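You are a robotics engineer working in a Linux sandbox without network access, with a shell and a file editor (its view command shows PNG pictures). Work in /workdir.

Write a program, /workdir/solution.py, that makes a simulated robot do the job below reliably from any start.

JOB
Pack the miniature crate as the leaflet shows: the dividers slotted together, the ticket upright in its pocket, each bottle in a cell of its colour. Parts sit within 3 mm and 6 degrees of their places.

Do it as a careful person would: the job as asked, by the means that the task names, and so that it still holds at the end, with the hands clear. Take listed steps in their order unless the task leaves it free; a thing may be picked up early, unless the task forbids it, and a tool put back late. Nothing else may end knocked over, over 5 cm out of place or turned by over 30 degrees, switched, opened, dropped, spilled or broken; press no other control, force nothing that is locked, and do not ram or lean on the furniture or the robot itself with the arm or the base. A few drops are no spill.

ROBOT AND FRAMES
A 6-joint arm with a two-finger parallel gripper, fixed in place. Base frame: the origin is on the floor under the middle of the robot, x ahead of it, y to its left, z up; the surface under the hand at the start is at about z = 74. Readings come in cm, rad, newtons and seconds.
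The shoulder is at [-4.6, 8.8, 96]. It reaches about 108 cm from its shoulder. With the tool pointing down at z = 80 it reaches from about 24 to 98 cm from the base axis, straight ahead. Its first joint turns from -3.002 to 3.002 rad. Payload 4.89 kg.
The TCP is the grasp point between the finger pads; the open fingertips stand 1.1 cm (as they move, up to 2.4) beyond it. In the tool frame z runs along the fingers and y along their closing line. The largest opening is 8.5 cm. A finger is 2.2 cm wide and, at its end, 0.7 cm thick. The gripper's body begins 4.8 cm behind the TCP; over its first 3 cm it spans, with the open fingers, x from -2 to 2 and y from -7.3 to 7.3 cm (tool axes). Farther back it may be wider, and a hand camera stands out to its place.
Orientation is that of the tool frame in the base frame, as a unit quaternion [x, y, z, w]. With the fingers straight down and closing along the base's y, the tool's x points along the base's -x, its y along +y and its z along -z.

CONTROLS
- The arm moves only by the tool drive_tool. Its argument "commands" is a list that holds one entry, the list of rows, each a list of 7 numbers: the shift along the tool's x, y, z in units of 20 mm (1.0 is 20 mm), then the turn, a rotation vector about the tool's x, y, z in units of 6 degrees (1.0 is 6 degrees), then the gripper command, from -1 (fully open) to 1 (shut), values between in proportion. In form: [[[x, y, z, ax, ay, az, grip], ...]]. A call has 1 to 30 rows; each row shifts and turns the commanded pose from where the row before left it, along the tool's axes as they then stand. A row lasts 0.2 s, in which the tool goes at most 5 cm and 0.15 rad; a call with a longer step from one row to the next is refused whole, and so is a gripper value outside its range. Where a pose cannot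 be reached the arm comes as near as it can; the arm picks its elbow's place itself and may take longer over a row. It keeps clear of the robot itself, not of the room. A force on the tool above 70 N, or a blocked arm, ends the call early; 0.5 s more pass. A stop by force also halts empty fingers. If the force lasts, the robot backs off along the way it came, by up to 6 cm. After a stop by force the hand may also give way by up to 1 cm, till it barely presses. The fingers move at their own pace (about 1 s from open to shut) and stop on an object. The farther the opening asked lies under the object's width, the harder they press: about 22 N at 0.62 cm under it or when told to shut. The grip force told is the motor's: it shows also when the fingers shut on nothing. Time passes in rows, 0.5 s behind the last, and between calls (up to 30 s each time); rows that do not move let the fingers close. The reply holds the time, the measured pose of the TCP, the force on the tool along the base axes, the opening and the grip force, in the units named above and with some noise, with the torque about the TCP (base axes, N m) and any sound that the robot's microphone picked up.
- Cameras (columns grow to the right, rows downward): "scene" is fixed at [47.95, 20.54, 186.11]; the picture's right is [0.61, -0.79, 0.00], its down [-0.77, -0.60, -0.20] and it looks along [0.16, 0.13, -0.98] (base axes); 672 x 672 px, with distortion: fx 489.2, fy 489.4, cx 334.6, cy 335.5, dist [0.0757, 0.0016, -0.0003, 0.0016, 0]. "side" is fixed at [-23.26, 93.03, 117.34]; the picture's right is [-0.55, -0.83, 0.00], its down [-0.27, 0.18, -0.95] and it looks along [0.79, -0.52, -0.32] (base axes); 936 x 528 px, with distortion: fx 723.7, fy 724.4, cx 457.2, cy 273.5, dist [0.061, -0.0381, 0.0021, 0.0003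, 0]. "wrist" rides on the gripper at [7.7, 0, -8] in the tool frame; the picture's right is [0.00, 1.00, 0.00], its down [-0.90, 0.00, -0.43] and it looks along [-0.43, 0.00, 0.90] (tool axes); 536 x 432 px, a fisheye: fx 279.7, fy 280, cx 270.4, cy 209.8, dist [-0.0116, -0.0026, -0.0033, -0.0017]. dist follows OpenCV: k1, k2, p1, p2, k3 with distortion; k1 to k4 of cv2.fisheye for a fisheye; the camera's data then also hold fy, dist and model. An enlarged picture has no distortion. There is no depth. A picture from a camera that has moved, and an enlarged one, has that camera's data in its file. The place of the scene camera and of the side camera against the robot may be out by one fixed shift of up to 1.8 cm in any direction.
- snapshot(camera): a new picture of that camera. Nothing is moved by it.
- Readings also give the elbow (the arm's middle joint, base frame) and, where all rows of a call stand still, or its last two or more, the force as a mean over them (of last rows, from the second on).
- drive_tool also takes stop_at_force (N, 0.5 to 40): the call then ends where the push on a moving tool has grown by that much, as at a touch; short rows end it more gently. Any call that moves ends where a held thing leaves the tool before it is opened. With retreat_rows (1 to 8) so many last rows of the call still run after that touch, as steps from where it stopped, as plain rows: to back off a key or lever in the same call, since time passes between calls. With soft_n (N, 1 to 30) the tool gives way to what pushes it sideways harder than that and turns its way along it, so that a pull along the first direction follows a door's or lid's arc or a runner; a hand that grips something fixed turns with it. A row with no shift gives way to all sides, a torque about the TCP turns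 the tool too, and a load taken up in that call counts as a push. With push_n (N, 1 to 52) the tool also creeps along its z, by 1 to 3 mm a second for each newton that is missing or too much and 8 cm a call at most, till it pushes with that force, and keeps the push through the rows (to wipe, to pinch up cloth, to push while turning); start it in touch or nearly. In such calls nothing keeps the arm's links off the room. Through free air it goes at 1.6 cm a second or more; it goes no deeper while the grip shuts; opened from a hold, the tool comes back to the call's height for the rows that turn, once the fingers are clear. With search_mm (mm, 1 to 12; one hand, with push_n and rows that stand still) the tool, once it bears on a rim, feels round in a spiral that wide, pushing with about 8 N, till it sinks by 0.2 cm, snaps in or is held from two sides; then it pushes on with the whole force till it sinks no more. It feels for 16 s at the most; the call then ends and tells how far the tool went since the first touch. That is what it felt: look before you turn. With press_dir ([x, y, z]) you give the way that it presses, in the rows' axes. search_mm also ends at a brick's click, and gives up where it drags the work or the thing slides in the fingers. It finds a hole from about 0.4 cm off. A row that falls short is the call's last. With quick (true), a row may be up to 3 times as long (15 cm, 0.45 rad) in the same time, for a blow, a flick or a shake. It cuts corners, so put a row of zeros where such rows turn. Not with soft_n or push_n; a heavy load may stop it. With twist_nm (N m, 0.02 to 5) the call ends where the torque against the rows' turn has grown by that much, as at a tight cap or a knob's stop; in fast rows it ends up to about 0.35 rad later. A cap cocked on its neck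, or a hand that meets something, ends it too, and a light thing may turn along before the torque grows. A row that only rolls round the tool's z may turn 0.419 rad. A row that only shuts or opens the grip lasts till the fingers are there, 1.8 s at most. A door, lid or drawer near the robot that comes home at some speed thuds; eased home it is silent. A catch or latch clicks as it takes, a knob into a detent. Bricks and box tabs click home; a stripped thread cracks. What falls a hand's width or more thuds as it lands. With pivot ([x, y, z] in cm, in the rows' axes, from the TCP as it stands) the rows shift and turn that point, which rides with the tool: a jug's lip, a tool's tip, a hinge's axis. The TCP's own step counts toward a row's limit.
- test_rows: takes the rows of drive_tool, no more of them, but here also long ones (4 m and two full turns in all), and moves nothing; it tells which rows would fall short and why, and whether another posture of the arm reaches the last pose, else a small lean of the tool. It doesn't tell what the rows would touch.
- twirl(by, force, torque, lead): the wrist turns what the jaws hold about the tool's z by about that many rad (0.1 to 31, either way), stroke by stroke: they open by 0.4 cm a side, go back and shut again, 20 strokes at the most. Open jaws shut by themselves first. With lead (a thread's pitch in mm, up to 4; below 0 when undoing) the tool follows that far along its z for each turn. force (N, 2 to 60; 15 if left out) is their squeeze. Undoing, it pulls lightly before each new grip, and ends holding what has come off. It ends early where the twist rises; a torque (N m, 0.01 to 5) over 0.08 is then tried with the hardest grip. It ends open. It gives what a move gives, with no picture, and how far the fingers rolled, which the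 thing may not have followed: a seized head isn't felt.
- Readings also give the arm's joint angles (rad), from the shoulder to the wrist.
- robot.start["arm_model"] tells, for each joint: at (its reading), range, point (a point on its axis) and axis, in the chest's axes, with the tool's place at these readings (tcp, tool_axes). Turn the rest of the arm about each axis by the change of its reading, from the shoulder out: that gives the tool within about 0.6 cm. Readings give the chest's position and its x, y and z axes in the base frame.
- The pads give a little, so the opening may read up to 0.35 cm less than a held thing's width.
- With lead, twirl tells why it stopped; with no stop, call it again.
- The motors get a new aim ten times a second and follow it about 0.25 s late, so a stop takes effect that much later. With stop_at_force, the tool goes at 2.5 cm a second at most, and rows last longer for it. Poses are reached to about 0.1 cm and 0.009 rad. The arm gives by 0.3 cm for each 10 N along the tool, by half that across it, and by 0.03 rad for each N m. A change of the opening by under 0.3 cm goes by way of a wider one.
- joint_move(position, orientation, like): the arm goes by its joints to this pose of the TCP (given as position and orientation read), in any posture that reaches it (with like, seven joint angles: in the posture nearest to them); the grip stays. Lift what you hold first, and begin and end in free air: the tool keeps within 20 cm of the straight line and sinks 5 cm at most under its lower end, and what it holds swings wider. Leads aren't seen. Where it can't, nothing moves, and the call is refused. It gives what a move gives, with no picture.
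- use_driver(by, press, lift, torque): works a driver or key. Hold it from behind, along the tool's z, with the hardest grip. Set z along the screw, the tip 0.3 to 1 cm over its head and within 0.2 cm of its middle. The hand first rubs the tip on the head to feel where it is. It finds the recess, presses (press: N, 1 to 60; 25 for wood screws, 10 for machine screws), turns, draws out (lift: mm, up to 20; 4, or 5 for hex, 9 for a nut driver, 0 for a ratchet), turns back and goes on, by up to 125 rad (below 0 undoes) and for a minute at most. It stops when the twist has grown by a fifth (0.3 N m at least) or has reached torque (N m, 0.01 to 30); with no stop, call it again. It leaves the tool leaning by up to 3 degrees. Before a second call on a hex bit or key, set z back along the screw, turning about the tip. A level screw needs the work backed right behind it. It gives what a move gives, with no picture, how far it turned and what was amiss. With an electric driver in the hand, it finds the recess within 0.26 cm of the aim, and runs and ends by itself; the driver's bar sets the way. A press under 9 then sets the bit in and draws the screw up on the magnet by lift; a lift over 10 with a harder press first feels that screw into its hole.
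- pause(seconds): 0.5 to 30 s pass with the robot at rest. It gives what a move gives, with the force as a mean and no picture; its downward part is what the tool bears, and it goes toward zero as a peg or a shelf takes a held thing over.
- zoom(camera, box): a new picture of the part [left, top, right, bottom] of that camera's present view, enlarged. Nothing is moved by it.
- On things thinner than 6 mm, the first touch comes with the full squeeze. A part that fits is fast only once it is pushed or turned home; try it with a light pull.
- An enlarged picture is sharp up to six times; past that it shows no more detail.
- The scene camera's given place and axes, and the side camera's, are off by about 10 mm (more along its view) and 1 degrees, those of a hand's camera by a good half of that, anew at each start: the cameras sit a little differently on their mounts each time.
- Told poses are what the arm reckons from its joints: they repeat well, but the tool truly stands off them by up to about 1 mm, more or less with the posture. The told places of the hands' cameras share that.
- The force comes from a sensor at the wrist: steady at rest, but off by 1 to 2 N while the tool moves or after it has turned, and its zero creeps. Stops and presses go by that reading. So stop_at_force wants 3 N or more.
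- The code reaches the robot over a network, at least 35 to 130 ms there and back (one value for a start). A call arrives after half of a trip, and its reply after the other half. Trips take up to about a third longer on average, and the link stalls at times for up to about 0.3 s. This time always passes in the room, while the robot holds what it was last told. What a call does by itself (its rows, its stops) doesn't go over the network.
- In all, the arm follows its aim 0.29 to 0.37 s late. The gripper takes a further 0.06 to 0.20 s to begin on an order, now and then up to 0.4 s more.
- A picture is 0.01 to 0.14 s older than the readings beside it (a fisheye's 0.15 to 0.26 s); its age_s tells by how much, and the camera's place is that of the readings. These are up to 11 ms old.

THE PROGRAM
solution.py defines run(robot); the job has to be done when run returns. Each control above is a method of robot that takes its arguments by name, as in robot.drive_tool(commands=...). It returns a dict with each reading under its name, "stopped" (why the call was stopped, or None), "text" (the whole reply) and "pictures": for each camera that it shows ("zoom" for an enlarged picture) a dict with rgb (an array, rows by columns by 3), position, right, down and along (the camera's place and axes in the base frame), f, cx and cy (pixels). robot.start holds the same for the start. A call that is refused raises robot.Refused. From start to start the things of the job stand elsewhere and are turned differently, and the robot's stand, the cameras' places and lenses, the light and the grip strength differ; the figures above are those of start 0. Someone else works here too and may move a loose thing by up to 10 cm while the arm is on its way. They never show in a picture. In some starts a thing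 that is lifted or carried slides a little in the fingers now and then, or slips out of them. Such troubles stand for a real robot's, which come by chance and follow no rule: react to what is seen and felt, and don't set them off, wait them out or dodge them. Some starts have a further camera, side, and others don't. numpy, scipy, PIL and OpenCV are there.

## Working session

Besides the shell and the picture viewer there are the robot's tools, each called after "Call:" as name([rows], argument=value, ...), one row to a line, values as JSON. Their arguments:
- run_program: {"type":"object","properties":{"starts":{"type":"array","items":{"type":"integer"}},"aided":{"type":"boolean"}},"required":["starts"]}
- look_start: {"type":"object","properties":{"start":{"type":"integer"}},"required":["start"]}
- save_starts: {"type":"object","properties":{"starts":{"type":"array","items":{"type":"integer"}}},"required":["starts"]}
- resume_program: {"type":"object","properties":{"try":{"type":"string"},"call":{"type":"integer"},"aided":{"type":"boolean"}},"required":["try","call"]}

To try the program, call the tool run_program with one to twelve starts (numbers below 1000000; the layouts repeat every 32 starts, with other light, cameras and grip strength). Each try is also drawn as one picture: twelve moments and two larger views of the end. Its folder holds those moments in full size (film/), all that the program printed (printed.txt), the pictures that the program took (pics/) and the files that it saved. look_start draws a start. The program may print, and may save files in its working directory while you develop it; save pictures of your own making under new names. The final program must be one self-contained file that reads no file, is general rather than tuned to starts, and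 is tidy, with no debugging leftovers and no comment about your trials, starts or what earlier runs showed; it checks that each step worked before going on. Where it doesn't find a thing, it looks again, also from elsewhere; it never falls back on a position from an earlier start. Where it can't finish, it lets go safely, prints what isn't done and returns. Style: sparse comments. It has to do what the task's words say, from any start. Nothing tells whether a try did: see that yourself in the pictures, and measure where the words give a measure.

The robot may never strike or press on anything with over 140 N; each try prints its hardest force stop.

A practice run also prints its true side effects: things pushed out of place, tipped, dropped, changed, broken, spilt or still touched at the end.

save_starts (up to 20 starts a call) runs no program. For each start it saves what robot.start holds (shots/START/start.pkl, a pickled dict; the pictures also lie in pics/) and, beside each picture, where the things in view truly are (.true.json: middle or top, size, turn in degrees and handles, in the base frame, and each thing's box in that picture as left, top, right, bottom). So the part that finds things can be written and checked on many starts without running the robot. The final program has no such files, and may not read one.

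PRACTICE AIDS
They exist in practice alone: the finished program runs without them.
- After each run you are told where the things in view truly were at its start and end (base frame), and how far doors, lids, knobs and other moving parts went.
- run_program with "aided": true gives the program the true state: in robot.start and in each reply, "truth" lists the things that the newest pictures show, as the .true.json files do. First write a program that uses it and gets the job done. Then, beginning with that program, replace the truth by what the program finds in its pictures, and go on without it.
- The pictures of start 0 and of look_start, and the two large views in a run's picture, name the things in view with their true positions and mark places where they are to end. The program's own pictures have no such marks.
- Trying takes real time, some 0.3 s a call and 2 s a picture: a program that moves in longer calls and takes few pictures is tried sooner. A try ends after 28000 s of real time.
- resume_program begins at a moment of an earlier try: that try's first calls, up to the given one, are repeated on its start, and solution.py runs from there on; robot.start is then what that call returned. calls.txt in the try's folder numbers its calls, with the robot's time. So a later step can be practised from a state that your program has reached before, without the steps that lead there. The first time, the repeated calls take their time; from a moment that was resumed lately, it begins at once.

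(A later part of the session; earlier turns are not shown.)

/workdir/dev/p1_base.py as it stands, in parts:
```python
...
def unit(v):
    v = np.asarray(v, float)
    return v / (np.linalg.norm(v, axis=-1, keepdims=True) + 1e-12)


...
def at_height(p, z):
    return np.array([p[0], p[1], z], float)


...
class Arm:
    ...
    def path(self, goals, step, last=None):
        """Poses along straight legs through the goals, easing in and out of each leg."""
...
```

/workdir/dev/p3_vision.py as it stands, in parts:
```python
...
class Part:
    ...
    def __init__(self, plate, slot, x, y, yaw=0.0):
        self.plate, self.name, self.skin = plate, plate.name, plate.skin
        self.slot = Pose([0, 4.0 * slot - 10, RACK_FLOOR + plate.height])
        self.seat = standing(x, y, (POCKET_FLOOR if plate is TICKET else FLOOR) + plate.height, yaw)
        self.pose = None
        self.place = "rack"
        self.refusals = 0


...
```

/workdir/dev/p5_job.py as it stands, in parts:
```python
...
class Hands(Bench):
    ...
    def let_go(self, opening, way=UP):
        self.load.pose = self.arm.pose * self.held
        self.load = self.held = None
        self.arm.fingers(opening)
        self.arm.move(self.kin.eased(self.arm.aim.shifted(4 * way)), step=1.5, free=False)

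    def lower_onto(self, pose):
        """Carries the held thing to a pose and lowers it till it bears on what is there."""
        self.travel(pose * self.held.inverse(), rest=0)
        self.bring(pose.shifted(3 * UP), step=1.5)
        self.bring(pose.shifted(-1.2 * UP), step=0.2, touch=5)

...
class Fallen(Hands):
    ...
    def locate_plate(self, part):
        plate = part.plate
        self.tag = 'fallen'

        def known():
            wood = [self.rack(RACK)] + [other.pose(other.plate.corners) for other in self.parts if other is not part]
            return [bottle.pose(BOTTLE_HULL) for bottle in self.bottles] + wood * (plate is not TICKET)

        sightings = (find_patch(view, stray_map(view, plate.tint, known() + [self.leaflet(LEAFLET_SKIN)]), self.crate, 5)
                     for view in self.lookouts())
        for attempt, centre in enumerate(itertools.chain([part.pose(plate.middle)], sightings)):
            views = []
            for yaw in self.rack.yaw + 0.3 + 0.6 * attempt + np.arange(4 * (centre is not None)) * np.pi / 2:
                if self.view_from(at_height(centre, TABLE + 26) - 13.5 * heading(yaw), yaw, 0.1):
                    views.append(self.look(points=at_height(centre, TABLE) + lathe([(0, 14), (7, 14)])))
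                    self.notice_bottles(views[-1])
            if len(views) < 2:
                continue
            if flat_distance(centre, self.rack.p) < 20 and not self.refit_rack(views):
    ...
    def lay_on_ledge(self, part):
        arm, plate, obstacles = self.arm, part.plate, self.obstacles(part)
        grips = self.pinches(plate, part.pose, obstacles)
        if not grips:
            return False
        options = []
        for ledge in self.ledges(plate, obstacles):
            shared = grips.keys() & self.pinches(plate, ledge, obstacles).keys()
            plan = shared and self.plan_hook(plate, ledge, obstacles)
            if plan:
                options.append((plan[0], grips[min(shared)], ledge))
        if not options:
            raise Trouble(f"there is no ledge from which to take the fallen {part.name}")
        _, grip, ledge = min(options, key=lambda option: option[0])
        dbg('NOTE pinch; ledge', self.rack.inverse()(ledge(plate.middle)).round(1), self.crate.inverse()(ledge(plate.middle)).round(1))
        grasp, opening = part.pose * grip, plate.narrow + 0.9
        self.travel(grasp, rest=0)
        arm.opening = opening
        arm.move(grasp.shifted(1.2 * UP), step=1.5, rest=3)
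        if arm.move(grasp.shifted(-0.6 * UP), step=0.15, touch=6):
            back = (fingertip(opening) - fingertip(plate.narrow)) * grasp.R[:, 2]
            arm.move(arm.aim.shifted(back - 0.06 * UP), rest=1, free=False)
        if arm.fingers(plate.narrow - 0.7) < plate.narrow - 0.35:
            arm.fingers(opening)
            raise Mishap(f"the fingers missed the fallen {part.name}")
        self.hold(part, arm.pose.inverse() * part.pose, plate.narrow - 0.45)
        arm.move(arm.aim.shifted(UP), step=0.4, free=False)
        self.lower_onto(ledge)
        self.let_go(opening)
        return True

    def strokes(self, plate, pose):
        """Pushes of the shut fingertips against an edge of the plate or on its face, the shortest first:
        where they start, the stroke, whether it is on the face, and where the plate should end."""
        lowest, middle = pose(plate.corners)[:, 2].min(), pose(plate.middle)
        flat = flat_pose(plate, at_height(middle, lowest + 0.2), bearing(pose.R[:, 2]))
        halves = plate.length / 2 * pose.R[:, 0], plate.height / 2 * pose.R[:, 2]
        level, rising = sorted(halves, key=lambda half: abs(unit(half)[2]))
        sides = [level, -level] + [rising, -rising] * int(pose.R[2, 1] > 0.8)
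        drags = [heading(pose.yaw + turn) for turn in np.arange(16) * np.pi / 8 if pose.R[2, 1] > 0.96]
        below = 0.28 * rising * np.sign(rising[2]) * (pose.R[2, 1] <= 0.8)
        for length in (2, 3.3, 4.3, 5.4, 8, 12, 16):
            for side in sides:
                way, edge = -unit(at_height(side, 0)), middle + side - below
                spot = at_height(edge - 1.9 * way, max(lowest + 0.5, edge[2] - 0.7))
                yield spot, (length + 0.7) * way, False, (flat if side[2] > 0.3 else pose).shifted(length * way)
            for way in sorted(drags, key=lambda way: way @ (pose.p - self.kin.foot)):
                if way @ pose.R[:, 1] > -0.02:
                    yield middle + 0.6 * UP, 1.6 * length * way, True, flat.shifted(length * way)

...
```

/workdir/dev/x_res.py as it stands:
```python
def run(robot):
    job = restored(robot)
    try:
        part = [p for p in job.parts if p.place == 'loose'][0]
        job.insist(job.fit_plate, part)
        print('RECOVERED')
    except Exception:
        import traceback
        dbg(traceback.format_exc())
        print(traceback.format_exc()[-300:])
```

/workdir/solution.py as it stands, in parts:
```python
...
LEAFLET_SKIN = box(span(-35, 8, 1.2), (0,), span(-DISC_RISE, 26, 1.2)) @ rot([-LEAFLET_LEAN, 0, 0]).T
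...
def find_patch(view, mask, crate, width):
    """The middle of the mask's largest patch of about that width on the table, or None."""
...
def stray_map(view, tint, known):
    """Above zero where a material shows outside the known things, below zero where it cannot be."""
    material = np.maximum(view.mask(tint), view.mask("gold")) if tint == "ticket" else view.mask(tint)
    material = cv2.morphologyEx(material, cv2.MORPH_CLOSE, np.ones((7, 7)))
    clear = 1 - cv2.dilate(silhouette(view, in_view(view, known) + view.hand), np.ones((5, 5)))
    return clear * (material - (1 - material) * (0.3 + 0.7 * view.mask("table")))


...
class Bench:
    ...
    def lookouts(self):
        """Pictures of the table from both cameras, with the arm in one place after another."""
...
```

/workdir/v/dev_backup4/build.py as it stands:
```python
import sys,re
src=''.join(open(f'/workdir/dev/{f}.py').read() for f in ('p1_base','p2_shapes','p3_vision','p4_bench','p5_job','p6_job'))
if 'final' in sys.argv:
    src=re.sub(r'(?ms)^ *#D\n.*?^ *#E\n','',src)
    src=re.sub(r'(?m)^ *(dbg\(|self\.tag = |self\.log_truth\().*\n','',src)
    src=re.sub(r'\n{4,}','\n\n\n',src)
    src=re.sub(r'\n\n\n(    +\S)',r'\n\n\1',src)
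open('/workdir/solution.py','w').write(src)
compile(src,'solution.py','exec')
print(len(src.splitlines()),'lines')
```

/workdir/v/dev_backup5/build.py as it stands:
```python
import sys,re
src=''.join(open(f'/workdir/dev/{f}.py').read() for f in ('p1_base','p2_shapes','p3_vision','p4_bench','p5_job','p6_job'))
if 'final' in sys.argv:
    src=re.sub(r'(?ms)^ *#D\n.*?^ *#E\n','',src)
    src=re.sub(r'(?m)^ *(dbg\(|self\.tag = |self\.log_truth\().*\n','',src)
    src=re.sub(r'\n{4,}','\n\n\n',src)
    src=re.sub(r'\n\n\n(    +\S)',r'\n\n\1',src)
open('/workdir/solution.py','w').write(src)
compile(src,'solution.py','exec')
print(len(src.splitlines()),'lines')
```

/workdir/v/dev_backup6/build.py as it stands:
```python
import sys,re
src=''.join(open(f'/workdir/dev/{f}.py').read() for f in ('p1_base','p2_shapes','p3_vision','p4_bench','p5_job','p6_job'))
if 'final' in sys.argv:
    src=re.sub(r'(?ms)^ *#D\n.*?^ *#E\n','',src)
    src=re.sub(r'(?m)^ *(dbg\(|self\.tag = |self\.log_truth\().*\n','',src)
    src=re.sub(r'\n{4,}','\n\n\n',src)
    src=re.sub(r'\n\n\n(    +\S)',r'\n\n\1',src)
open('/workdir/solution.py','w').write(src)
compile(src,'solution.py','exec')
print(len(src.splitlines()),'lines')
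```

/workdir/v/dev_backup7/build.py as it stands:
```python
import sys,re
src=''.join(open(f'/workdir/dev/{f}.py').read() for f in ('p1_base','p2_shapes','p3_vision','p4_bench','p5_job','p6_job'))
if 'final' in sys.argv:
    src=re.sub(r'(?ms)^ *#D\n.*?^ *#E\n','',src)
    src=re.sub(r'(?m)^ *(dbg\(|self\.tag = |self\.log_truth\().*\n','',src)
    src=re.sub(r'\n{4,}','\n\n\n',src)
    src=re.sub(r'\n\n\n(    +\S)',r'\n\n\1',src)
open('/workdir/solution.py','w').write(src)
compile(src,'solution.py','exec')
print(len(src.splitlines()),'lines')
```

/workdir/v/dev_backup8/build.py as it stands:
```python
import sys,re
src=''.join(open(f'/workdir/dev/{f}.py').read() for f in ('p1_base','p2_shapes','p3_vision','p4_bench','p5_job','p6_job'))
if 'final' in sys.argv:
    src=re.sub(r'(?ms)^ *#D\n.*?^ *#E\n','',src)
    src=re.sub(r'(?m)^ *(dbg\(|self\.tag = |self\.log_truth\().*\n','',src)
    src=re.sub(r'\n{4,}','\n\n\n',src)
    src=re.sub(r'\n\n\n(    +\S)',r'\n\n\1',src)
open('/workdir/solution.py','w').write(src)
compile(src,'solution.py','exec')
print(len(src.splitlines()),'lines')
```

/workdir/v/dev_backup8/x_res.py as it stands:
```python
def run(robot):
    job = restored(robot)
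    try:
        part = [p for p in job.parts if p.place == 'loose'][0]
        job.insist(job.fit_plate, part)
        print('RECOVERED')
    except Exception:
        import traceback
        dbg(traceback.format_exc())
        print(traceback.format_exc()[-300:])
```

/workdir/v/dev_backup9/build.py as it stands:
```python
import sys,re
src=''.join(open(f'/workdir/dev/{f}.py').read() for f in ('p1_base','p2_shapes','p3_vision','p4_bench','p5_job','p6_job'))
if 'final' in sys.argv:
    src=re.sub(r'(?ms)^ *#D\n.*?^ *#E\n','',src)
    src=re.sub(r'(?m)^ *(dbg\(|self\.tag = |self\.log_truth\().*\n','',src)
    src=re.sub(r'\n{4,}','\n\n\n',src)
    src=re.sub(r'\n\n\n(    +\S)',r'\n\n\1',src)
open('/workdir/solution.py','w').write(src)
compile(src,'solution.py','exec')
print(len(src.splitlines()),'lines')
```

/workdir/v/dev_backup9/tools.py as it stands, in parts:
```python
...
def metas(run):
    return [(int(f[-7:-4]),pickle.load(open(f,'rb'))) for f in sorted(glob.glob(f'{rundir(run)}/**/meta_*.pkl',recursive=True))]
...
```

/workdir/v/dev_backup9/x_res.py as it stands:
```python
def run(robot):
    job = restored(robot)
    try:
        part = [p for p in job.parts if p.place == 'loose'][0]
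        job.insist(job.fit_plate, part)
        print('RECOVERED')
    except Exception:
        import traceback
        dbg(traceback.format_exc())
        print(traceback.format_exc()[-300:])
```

View /workdir/v/f.png

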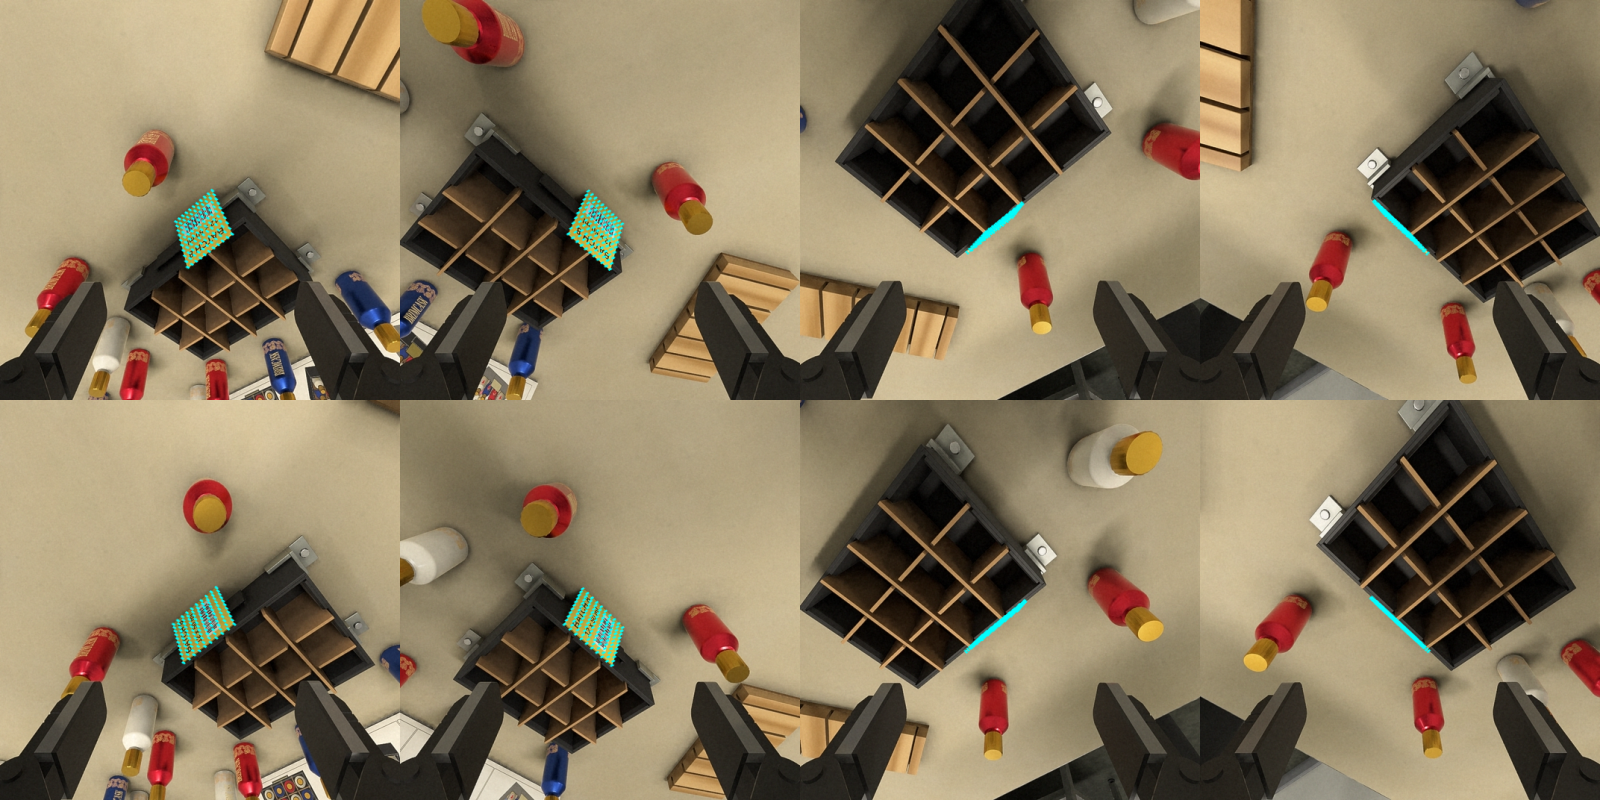

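```bash
cd /workdir/dev; python3 - <<'E'
s=open('p5_job.py').read()
old='''        below = 0.28 * rising * np.sign(rising[2]) * (pose.R[2, 1] <= 0.8)
'''
new='''        aside = (0.7 * unit(at_height(pose.R[:, 1], 0)) - 0.28 * rising * np.sign(rising[2])) * (pose.R[2, 1] <= 0.8)
'''
assert old in s
s=s.replace(old,new).replace('middle + side - below','middle + side + aside')
old='''            if plan:
                options.append((plan[0], grips[min(shared)], ledge))
'''
new='''            if plan:
                uses = sum(np.linalg.norm(ledge.p - used) < 1 for used in part.ledges_used)
                options.append((plan[0] + 3 * uses, grips[min(shared)], ledge))
'''
assert old in s
s=s.replace(old,new)
old='''        self.lower_onto(ledge)
        self.let_go(opening)
'''
assert old in s
s=s.replace(old,old+'        part.ledges_used.append(ledge.p)\n')
open('p5_job.py','w').write(s)
s=open('p3_vision.py').read()
s=s.replace('''        self.refusals = 0
''','''        self.refusals, self.ledges_used = 0, []
''')
open('p3_vision.py','w').write(s)
E
python3 t_163.py 45 163 | tail -14; python3 t_163.py 44 163 | tail -14
python3 - <<'E'
import sys; sys.path.insert(0,'/workdir/dev')
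from tools import *
for r,s in ((45,162),(45,163),(44,163)):
    print(r,s,[(n,m['call']) for n,m in metas((r,s)) if m['tag']=='fallen'][:24])
E
```

```text
[-8.9 -8.6  1.6] [ 2.7 -0.   0. ] False 0 0 True
[ 0.5 -8.7  1.6] [-2.7  0.   0. ] False 0 0 True
[-8.9 -8.6  1.6] [ 4. -0.  0.] False 0 0 True
[ 0.5 -8.7  1.6] [-4.  0.  0.] False 0 0 True
[-8.9 -8.6  1.6] [ 5. -0.  0.] False 0 0 True
[ 0.5 -8.7  1.6] [-5.  0.  0.] False 0 0 True
[-8.9 -8.6  1.6] [ 6.1 -0.   0. ] False 0 0 True
[ 0.5 -8.7  1.6] [-6.1  0.   0. ] False 0 0 True
[-8.9 -8.6  1.6] [ 8.7 -0.   0. ] False 0 0 True
[ 0.5 -8.7  1.6] [-8.7  0.   0. ] False 0 0 True
[-8.9 -8.6  1.6] [12.7 -0.   0. ] False 0 0 True
[ 0.5 -8.7  1.6] [-12.7   0.    0. ] False 0 0 True
[-8.9 -8.6  1.6] [16.7 -0.   0. ] False 0 0 True
[ 0.5 -8.7  1.6] [-16.7   0.    0. ] False 16 0 True
[ 7.2 -8.9  1.2] [-2.7 -0.   0. ] False 0 0 True
[-3.2 -8.9  1.2] [2.7 0.  0. ] False 0 0 True
[ 7.2 -8.9  1.2] [-4. -0.  0.] False 0 0 True
[-3.2 -8.9  1.2] [4. 0. 0.] False 0 0 True
[ 7.2 -8.9  1.2] [-5. -0.  0.] False 0 0 True
[-3.2 -8.9  1.2] [5. 0. 0.] False 0 0 True
[ 7.2 -8.9  1.2] [-6.1 -0.   0. ] False 0 0 True
[-3.2 -8.9  1.2] [6.1 0.  0. ] False 0 0 True
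[ 7.2 -8.9  1.2] [-8.7 -0.   0. ] False 0 0 True
[-3.2 -8.9  1.2] [8.7 0.  0. ] False 0 0 True
[ 7.2 -8.9  1.2] [-12.7  -0.    0. ] False 0 0 True
[-3.2 -8.9  1.2] [12.7  0.   0. ] False 0 0 True
[ 7.2 -8.9  1.2] [-16.7  -0.    0. ] False 0 0 True
[-3.2 -8.9  1.2] [16.7  0.   0. ] False 0 0 True
45 162 [(27, 47), (28, 49), (29, 51), (30, 53), (46, 217), (47, 219), (48, 221), (49, 223), (50, 231), (51, 233), (52, 235), (53, 237), (54, 251), (55, 253), (56, 255), (57, 257), (58, 270), (59, 272), (60, 274), (61, 276), (62, 289), (63, 291), (64, 293), (65, 295)]
45 163 [(37, 164), (38, 166), (39, 168), (40, 171), (41, 184), (42, 186), (43, 188), (44, 191), (45, 199), (49, 243), (50, 245), (51, 247), (52, 250), (53, 253), (54, 255), (55, 257), (56, 260), (57, 263), (58, 265), (59, 267), (60, 270), (61, 273), (62, 275), (63, 277)]
44 163 [(37, 164), (38, 166), (39, 168), (40, 171), (41, 184), (42, 186), (43, 188), (44, 191), (45, 199), (49, 243), (50, 245), (51, 247), (52, 250), (53, 253), (54, 255), (55, 257), (56, 260), (57, 263), (58, 265), (59, 267), (60, 270), (61, 273), (62, 275), (63, 277)]
```

```bash
cd /workdir/dev; python3 mkr.py 45 163 52 x_res.py; cp ../solution.py /workdir/v/sol_163.py; head -3 ../runs/045_start163/calls.txt
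```

```text
resume at call 250
1 0.1 s snapshot
2 4.7 s drive_tool
3 4.8 s snapshot
```

Call:
resume_program(try="045_start163", call=250, aided=true)

```text
start 163: the program ran to its end; ended at 756 s after 133 calls; force stops 0; side effects: none; picture: runs/046_start163/film.png
truly, at the start (base frame, cm): long divider middle [31.4, 73.6, 77.6], turned -16.0 degrees; long divider middle [32.5, 77.4, 77.6], turned -16.0 degrees; short divider middle [28.1, 62.0, 77.6], turned -16.0 degrees; short divider middle [29.2, 65.9, 77.6], turned -16.0 degrees; short divider middle [30.3, 69.7, 77.6], turned -16.0 degrees; batch ticket middle [27.1, 58.3, 77.9], turned -16.0 degrees; round red miniature middle [75.2, 52.8, 78.9], turned -24.0 degrees; round blue miniature middle [69.7, 61.6, 78.9], turned -65.0 degrees; round white miniature middle [89.7, 34.7, 78.9], turned 139.0 degrees; round red miniature middle [39.3, 45.2, 78.9], turned -92.0 degrees; round blue miniature middle [94.0, 40.2, 78.9], turned 21.0 degrees; round white miniature middle [65.3, 37.8, 78.9], turned 61.0 degrees; round red miniature middle [54.6, 33.8, 78.9], turned -74.0 degrees; round blue miniature middle [85.0, 31.5, 78.9], turned -123.0 degrees; round white miniature middle [82.8, 50.2, 78.9], turned -103.0 degrees; round red miniature middle [72.7, 40.2, 78.9], turned -2.0 degrees
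truly, at the end (base frame, cm): long divider middle [53.4, 50.5, 77.4], turned -45.0 degrees; long divider middle [56.3, 53.4, 77.4], turned -45.0 degrees; short divider middle [51.9, 54.8, 77.4], turned -136.0 degrees; short divider middle [57.7, 49.1, 77.4], turned 44.0 degrees; short divider middle [54.8, 52.0, 77.4], turned 44.0 degrees; batch ticket middle [50.0, 47.1, 78.7], turned -45.0 degrees; round red miniature middle [75.2, 52.8, 78.9], turned -24.0 degrees; round blue miniature middle [69.7, 61.6, 78.9], turned -65.0 degrees; round white miniature middle [89.7, 34.7, 78.9], turned 139.0 degrees; round red miniature middle [39.3, 45.2, 78.9], turned -92.0 degrees; round blue miniature middle [94.0, 40.2, 78.9], turned 21.0 degrees; round white miniature middle [65.3, 37.8, 78.9], turned 61.0 degrees; round red miniature middle [54.6, 33.8, 78.9], turned -74.0 degrees; round blue miniature middle [85.0, 31.5, 78.9], turned -123.0 degrees; round white miniature middle [82.8, 50.2, 78.9], turned -103.0 degrees; round red miniature middle [72.7, 40.2, 78.9], turned -2.0 degrees
Trying again: it slipped out of the fingers.
Trying again: it slipped out of the fingers.
RECOVERED
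```

```bash
cd /workdir/dev; grep -E "^(NOTE|MISHAP)" ../runs/046_start163/log.txt | cut -c1-130; cp -r /workdir/dev /workdir/v/dev_backup10; python3 build.py final; cd ..; grep -nE "dbg|truth|pickle|open\(|#D|#E|Counted|\.tag" solution.py; awk 'length>120{print FILENAME": "FNR}' solution.py; python3 -m pyflakes solution.py 2>&1 | head; grep -n "#" solution.py
```

```text
NOTE found ticket [ 21.  -12.3   3.1] slope 70.0 roll -0.0
NOTE shove on_face False [-3.5  3.6  0. ]
NOTE found ticket [ 17.9 -10.5   3.2] slope 72.0 roll -0.0
NOTE shove on_face False [-1.9  1.9  0. ]
NOTE found ticket [16.8 -9.7  3.2] slope 73.0 roll -0.0
NOTE hook
MISHAP it slipped out of the fingers call 294
NOTE found ticket [16.7 -9.7  3.2] slope 72.0 roll -0.0
NOTE hook
NOTE regrip 0.19
MISHAP it slipped out of the fingers call 319
NOTE found ticket [ 22.1 -25.5   0.1] slope 0.0 roll -0.0
NOTE pinch; ledge [ 34.8 -11.5   6.5] [7.4 0.  6.5]
NOTE found ticket [ 34.6 -11.6   6.5] slope -0.0 roll -0.01
NOTE hook
NOTE regrip 0.1
1868 lines
solution.py: 1264
python3.13: No module named pyflakes
320:# Shapes. Convex pieces are given by their corners, obstacles by points on their skin.
365:# The crate's origin is on the table under its middle; its pocket is on the -y side.
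377:# The rack's slots run along its x; the first holds the ticket.
382:# A bottle's origin is the middle of its foot.
391:# The leaflet's origin is the middle of the discs in its view from above; it leans back towards +y.
429:# Seeing
431:# Mixes of red, green and blue (each over the table's) that are high on one material and zero on the table.
477:            # The crate is told from its shadow by its hue, and from pale metal by its darkness.
914:# Looking about, and moving among what has been seen
1154:# Handling
```

```bash
cd /workdir/dev; python3 - <<'E'
s=open('p5_job.py').read()
old='''        sightings = (find_patch(view, stray_map(view, plate.tint, known() + [self.leaflet(LEAFLET_SKIN)]), self.crate, 5)
                     for view in self.lookouts())
'''
new='''        leaflet = self.leaflet(LEAFLET_SKIN)
        sightings = (find_patch(view, stray_map(view, plate.tint, known() + [leaflet]), self.crate, 5)
                     for view in self.lookouts())
'''
assert old in s
open('p5_job.py','w').write(s.replace(old,new))
E
python3 build.py final; cd ..; awk 'length>120{print FILENAME": "FNR}' solution.py; python3 - <<'E'
import ast,builtins,re,collections,symtable
src=open('/workdir/solution.py').read(); t=ast.parse(src)
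words=collections.Counter(re.findall(r'[A-Za-z_]\w*',src))
defs={n.name for n in ast.walk(t) if isinstance(n,(ast.FunctionDef,ast.ClassDef))}|{n.id for n in ast.walk(t) if isinstance(n,ast.Name) and isinstance(n.ctx,ast.Store)}|{n.attr for n in ast.walk(t) if isinstance(n,ast.Attribute) and isinstance(n.ctx,ast.Store)}
print('once:',sorted(d for d in defs if words[d]<2))
g={}; exec(src,g)
def walk(st):
    for s in st.get_symbols():
        if s.is_global() and s.is_referenced() and s.get_name() not in g and not hasattr(builtins,s.get_name()): print('undefined',st.get_name(),s.get_name())
    for c in st.get_children(): walk(c)
walk(symtable.symtable(src,'s','exec'))
for f in ast.walk(t):
    if isinstance(f,ast.FunctionDef):
        st={n.id for n in ast.walk(f) if isinstance(n,ast.Name) and isinstance(n.ctx,ast.Store)}; ld={n.id for n in ast.walk(f) if isinstance(n,ast.Name) and isinstance(n.ctx,ast.Load)}
        u=st-ld-{'_'}
        if u: print('unused',f.name,u)
attrs={n.attr for n in ast.walk(t) if isinstance(n,ast.Attribute) and isinstance(n.ctx,ast.Load) and isinstance(n.value,ast.Name) and n.value.id=='self'}
print('self attrs never set:',attrs-defs)
E
tail -22 solution.py; md5sum solution.py; cp solution.py v/final_1.py
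```

```text
1869 lines
once: ['__call__', '__mul__']
undefined top row
undefined top column
undefined top half
undefined top z
self attrs never set: set()
                    self.insist(self.fill_cell, cell, colour)
            self.insist(self.audit)
            if not self.undone():
                return

    def withdraw(self):
        """Puts down whatever is still held and takes the hand up and away."""
        if self.load:
            self.put_back()
        self.arm.move(self.aloft(self.arm.aim), step=1.5)
        self.arm.opening = FULL_OPEN
        self.travel(self.home)


def run(robot):
    job = Job(robot)
    for step in (job.pack, lambda: job.insist(job.withdraw)):
        try:
            step()
        except Exception as problem:
            print(f"Stopped: {problem}.")
    print(f"Not in place: {', '.join(job.undone())}." if job.undone() else "The crate is packed.")
0ad483e000bfd59e089885c0f3bad1ca  solution.py
```

Call:
run_program(starts=[16,17,18,19,20])

```text
start 16: the program ran to its end; ended at 950 s after 517 calls; force stops 0; side effects: none; picture: runs/047_start16/film.png
truly, at the start (base frame, cm): long divider middle [29.8, 86.7, 77.6], turned -45.0 degrees; long divider middle [32.6, 89.6, 77.6], turned -45.0 degrees; short divider middle [21.3, 78.2, 77.6], turned -45.0 degrees; short divider middle [24.2, 81.1, 77.6], turned -45.0 degrees; short divider middle [27.0, 83.9, 77.6], turned -45.0 degrees; batch ticket middle [18.6, 75.5, 77.9], turned -45.0 degrees; round red miniature middle [51.6, 41.5, 78.9], turned -20.0 degrees; round blue miniature middle [75.2, 43.0, 78.9], turned 92.0 degrees; round white miniature middle [85.6, 35.6, 78.9], turned 63.0 degrees; round red miniature middle [42.3, 28.7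, 78.9], turned 88.0 degrees; round blue miniature middle [65.8, 37.4, 78.9], turned 57.0 degrees; round white miniature middle [69.3, 53.3, 78.9], turned 170.0 degrees; round red miniature middle [36.4, 42.7, 78.9], turned -50.0 degrees; round blue miniature middle [65.0, 45.7, 78.9], turned 39.0 degrees; round white miniature middle [57.8, 50.3, 78.9], turned -2.0 degrees; round red miniature middle [50.5, 23.0, 78.9], turned -36.0 degrees
truly, at the end (base frame, cm): long divider middle [39.3, 57.6, 77.4], turned -45.0 degrees; long divider middle [42.2, 60.5, 77.4], turned -45.0 degrees; short divider middle [37.8, 61.9, 77.4], turned -136.0 degrees; short divider middle [43.7, 56.2, 77.4], turned -135.0 degrees; short divider middle [40.8, 59.1, 77.4], turned 45.0 degrees; batch ticket middle [35.9, 54.2, 78.7], turned -46.0 degrees; round red miniature middle [48.0, 57.4, 79.3], turned 5.0 degrees; round blue miniature middle [39.4, 54.6, 79.3], turned 49.0 degrees; round white miniature middle [33.5, 60.4, 79.3], turned 82.0 degrees; round red miniature middle [36.4, 57.5, 79.3], turned 128.0 degrees; round blue miniature middle [45.2, 54.6, 79.3], turned 82.0 degrees; round white miniature middle [39.4, 60.4, 79.3], turned -164.0 degrees; round red miniature middle [39.3, 66.5, 79.3], turned -35.0 degrees; round blue miniature middle [36.5, 63.3, 79.3], turned 39.0 degrees; round white miniature middle [45.2, 60.4, 79.3], turned 65.0 degrees; round red miniature middle [42.2, 57.4, 79.3], turned 40.0 degrees
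Trying again: it slipped out of the fingers.
Trying again: it slipped out of the fingers.
Trying again: it slipped out of the fingers.
Trying again: it slipped out of the fingers.
The crate is packed.

start 17: the program ran to its end; ended at 711 s after 379 calls; force stops 0; side effects: none; picture: runs/047_start17/film.png
truly, at the start (base frame, cm): long divider middle [22.0, 88.6, 77.6], turned -45.0 degrees; long divider middle [24.8, 91.4, 77.6], turned -45.0 degrees; short divider middle [13.4, 80.1, 77.6], turned -45.0 degrees; short divider middle [16.3, 83.0, 77.6], turned -45.0 degrees; short divider middle [19.1, 85.8, 77.6], turned -45.0 degrees; batch ticket middle [10.7, 77.4, 77.9], turned -45.0 degrees; round red miniature middle [58.7, 62.8, 78.9], turned -160.0 degrees; round blue miniature middle [51.4, 43.8, 78.9], turned -8.0 degrees; round white miniature middle [74.4, 35.8, 78.9], turned -169.0 degrees; round red miniature middle [67.0, 32.2, 78.9], turned 42.0 degrees; round blue miniature middle [70.3, 58.9, 78.9], turned 84.0 degrees; round white miniature middle [68.4, 45.7, 78.9], turned -169.0 degrees; round red miniature middle [27.1, 53.0, 78.9], turned 133.0 degrees; round blue miniature middle [63.5, 56.5, 78.9], turned 106.0 degrees; round white miniature middle [40.2, 80.2, 78.9], turned -139.0 degrees; round red miniature middle [42.7, 36.7, 78.9], turned 69.0 degrees
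truly, at the end (base frame, cm): long divider middle [35.6, 61.2, 77.4], turned -45.0 degrees; long divider middle [38.5, 64.0, 77.4], turned -45.0 degrees; short divider middle [34.2, 65.5, 77.4], turned -135.0 degrees; short divider middle [40.0, 59.7, 77.4], turned -135.0 degrees; short divider middle [37.1, 62.6, 77.4], turned 45.0 degrees; batch ticket middle [32.2, 57.7, 78.7], turned -45.0 degrees; round red miniature middle [44.4, 61.0, 79.3], turned -160.0 degrees; round blue miniature middle [32.7, 66.9, 79.3], turned -23.0 degrees; round white miniature middle [38.5, 55.2, 79.3], turned 176.0 degrees; round red miniature middle [32.7, 61.1, 79.3], turned 57.0 degrees; round blue miniature middle [35.7, 58.2, 79.3], turned 99.0 degrees; round white miniature middle [30.0, 63.9, 79.3], turned -169.0 degrees; round red miniature middle [35.7, 69.8, 79.3], turned 133.0 degrees; round blue miniature middle [41.5, 58.1, 79.3], turned 121.0 degrees; round white miniature middle [41.4, 64.1, 79.3], turned -154.0 degrees; round red miniature middle [38.4, 61.1, 79.3], turned 99.0 degrees
The crate is packed.

start 18: the program ran to its end; ended at 729 s after 415 calls; force stops 0; side effects: none; picture: runs/047_start18/film.png
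truly, at the start (base frame, cm): long divider middle [29.4, 88.5, 77.6], turned -9.0 degrees; long divider middle [30.0, 92.4, 77.6], turned -9.0 degrees; short divider middle [27.6, 76.6, 77.6], turned -9.0 degrees; short divider middle [28.2, 80.6, 77.6], turned -9.0 degrees; short divider middle [28.8, 84.5, 77.6], turned -9.0 degrees; batch ticket middle [27.0, 72.8, 77.9], turned -9.0 degrees; round red miniature middle [69.3, 46.0, 78.9], turned 170.0 degrees; round blue miniature middle [63.2, 57.6, 78.9], turned -174.0 degrees; round white miniature middle [39.0, 41.9, 78.9], turned 36.0 degrees; round red miniature middle [72.3, 38.2, 78.9], turned -53.0 degrees; round blue miniature middle [55.1, 42.7, 78.9], turned -76.0 degrees; round white miniature middle [86.7, 39.9, 78.9], turned 145.0 degrees; round red miniature middle [32.2, 39.3, 78.9], turned 70.0 degrees; round blue miniature middle [77.7, 28.6, 78.9], turned -144.0 degrees; round white miniature middle [79.1, 47.0, 78.9], turned 44.0 degrees; round red miniature middle [48.7, 20.2, 78.9], turned 48.0 degrees
truly, at the end (base frame, cm): long divider middle [39.2, 57.7, 77.4], turned -45.0 degrees; long divider middle [42.1, 60.7, 77.4], turned -45.0 degrees; short divider middle [37.8, 62.1, 77.4], turned 45.0 degrees; short divider middle [43.6, 56.4, 77.4], turned 45.0 degrees; short divider middle [40.7, 59.2, 77.4], turned 45.0 degrees; batch ticket middle [35.9, 54.3, 78.7], turned -45.0 degrees; round red miniature middle [47.9, 58.0, 79.3], turned -175.0 degrees; round blue miniature middle [36.4, 63.7, 79.3], turned -99.0 degrees; round white miniature middle [45.0, 60.7, 79.3], turned 51.0 degrees; round red miniature middle [42.2, 57.8, 79.3], turned -23.0 degrees; round blue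 miniature middle [42.2, 63.6, 79.3], turned -60.0 degrees; round white miniature middle [42.0, 52.0, 79.3], turned 130.0 degrees; round red miniature middle [39.2, 66.5, 79.3], turned 86.0 degrees; round blue miniature middle [39.1, 55.0, 79.3], turned -144.0 degrees; round white miniature middle [33.4, 60.7, 79.3], turned 74.0 degrees; round red miniature middle [36.3, 57.8, 79.3], turned 78.0 degrees
The crate is packed.

start 19: the program ran to its end; ended at 680 s after 387 calls; force stops 0; side effects: none; picture: runs/047_start19/film.png
truly, at the start (base frame, cm): long divider middle [42.8, 80.5, 77.6], turned -33.0 degrees; long divider middle [45.0, 83.9, 77.6], turned -33.0 degrees; short divider middle [36.3, 70.4, 77.6], turned -33.0 degrees; short divider middle [38.5, 73.8, 77.6], turned -33.0 degrees; short divider middle [40.6, 77.2, 77.6], turned -33.0 degrees; batch ticket middle [34.2, 67.1, 77.9], turned -33.0 degrees; round red miniature middle [96.6, 53.7, 78.9], turned 92.0 degrees; round blue miniature middle [70.4, 43.9, 78.9], turned -32.0 degrees; round white miniature middle [62.4, 66.4, 78.9], turned -24.0 degrees; round red miniature middle [83.2, 42.4, 78.9], turned -46.0 degrees; round blue miniature middle [66.0, 71.0, 78.9], turned -49.0 degrees; round white miniature middle [51.0, 34.5, 78.9], turned 149.0 degrees; round red miniature middle [72.5, 53.0, 78.9], turned 179.0 degrees; round blue miniature middle [73.1, 37.0, 78.9], turned -121.0 degrees; round white miniature middle [47.1, 40.4, 78.9], turned -110.0 degrees; round red miniature middle [83.3, 26.4, 78.9], turned 127.0 degrees
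truly, at the end (base frame, cm): long divider middle [53.4, 57.7, 77.4], turned -45.0 degrees; long divider middle [56.3, 60.6, 77.4], turned -45.0 degrees; short divider middle [52.0, 62.0, 77.4], turned -135.0 degrees; short divider middle [57.7, 56.2, 77.4], turned -135.0 degrees; short divider middle [54.8, 59.1, 77.4], turned -135.0 degrees; batch ticket middle [49.9, 54.2, 78.7], turned -45.0 degrees; round red miniature middle [56.3, 57.8, 79.3], turned 137.0 degrees; round blue miniature middle [50.6, 63.5, 79.3], turned 13.0 degrees; round white miniature middle [59.3, 60.6, 79.3], turned -24.0 degrees; round red miniature middle [62.2, 57.7, 79.3], turned -31.0 degrees; round blue miniature middle [56.3, 63.5, 79.3], turned -79.0 degrees; round white miniature middle [47.6, 60.6, 79.3], turned 149.0 degrees; round red miniature middle [53.4, 66.3, 79.3], turned -167.0 degrees; round blue miniature middle [59.1, 54.7, 79.3], turned -105.0 degrees; round white miniature middle [53.4, 60.6, 79.3], turned -110.0 degrees; round red miniature middle [50.4, 57.6, 79.3], turned -144.0 degrees
The crate is packed.

start 20: the program ran to its end; ended at 731 s after 392 calls; force stops 0; side effects: none; picture: runs/047_start20/film.png
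truly, at the start (base frame, cm): long divider middle [26.2, 86.8, 77.6], turned -37.0 degrees; long divider middle [28.6, 90.0, 77.6], turned -37.0 degrees; short divider middle [19.0, 77.2, 77.6], turned -37.0 degrees; short divider middle [21.4, 80.4, 77.6], turned -37.0 degrees; short divider middle [23.8, 83.6, 77.6], turned -37.0 degrees; batch ticket middle [16.6, 74.1, 77.9], turned -37.0 degrees; round red miniature middle [32.4, 36.3, 78.9], turned 23.0 degrees; round blue miniature middle [25.6, 57.4, 78.9], turned -162.0 degrees; round white miniature middle [73.0, 30.6, 78.9], turned 126.0 degrees; round red miniature middle [49.8, 44.4, 78.9], turned 137.0 degrees; round blue miniature middle [30.8, 72.2, 78.9], turned -102.0 degrees; round white miniature middle [56.4, 30.2, 78.9], turned 8.0 degrees; round red miniature middle [54.2, 63.2, 78.9], turned -54.0 degrees; round blue miniature middle [44.6, 35.9, 78.9], turned -9.0 degrees; round white miniature middle [69.4, 37.8, 78.9], turned -98.0 degrees; round red miniature middle [61.5, 49.7, 78.9], turned -62.0 degrees
truly, at the end (base frame, cm): long divider middle [39.2, 57.6, 77.4], turned -45.0 degrees; long divider middle [42.1, 60.6, 77.4], turned -44.0 degrees; short divider middle [37.7, 62.0, 77.4], turned -134.0 degrees; short divider middle [43.6, 56.2, 77.4], turned -134.0 degrees; short divider middle [40.6, 59.0, 77.4], turned 46.0 degrees; batch ticket middle [35.8, 54.1, 78.7], turned -44.0 degrees; round red miniature middle [36.4, 57.4, 79.3], turned 8.0 degrees; round blue miniature middle [41.9, 63.5, 79.3], turned -177.0 degrees; round white miniature middle [42.1, 51.7, 79.3], turned 110.0 degrees; round red miniature middle [47.9, 57.6, 79.3], turned 152.0 degrees; round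 blue miniature middle [45.1, 54.6, 79.3], turned -117.0 degrees; round white miniature middle [39.2, 60.4, 79.3], turned 53.0 degrees; round red miniature middle [39.2, 66.3, 79.3], turned -39.0 degrees; round blue miniature middle [39.2, 54.5, 79.3], turned 21.0 degrees; round white miniature middle [33.4, 60.3, 79.3], turned -98.0 degrees; round red miniature middle [42.0, 57.6, 79.3], turned -47.0 degrees
The crate is packed.
```

```bash
cd /workdir; md5sum solution.py; ls runs/047_start16; ls runs/047_start16/film; ls runs/047_start16/pics | tail -8; cat runs/047_start16/printed.txt | head; sed -n 1,40p dev/ev.py
```

```text
0ad483e000bfd59e089885c0f3bad1ca  solution.py
calls.txt
film
film.png
pics
printed.txt
solution.py
00_0s.png
01_36s.png
02_65s.png
03_115s.png
04_188s.png
05_263s.png
06_407s.png
07_497s.png
08_616s.png
09_679s.png
10_785s.png
11_950s.png
557_zoom.json
557_zoom.png
559_zoom.json
559_zoom.png
561_zoom.json
561_zoom.png
563_zoom.json
563_zoom.png
Trying again: it slipped out of the fingers.
Trying again: it slipped out of the fingers.
Trying again: it slipped out of the fingers.
Trying again: it slipped out of the fingers.
The crate is packed.
import sys,glob,re
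for d in sorted(glob.glob(f'/workdir/runs/{int(sys.argv[1]):03d}_*')):
    if len(sys.argv)>2 and not any(d.endswith('start'+a) for a in sys.argv[2:]): continue
    print('==',d); L=open(d+'/log.txt').read().split('\n'); last=None; catches=0; t=0
    for i,l in enumerate(L):
        m=re.search(r' t ([\d.]+)',l)
        if m: t=m[1]
        if l.startswith('   feel'):
            f=re.findall(r'\[([^\]]*)\]',l)
            if float(f[1].split()[2])>=2.4: catches+=1
        m=re.search(r'HELD (.*?) \[([^\]]*)\] tilt (\d+)',l)
        if m and (l.startswith('move') or l.startswith('fingers')):
            p=[float(x) for x in m[2].split()]
            if l.startswith('fingers'): last=(p,t)
            elif last and max(abs(a-b) for a,b in zip(p,last[0]))>0.3: print(i,' slide',m[1],last[0],'->',p,'tilt',m[3],'t',last[1],t); last=(p,t)
        if l.startswith('gap'):
            g=float(l.split()[1])
            if catches or abs(g)>0.3: print(i,' gap %.2f catches %d'%(g,catches))
            catches=0
        if re.match('MISHAP|NOT SEATED|CAP NOT|NOTE',l): print(i,l[:150],'t',t)
        m=re.search(r'F \[([^\]]*)\]',l)
        if m and max(abs(float(x)) for x in m[1].split()[:3])>12: print(i,' force',l[:120])
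        m=re.search(r'moved \[([^\]]*)\]',l)
        if m and max(abs(float(x)) for x in m[1].split())>1.5: print(i,l[:120])
    print('  end t',t)
```

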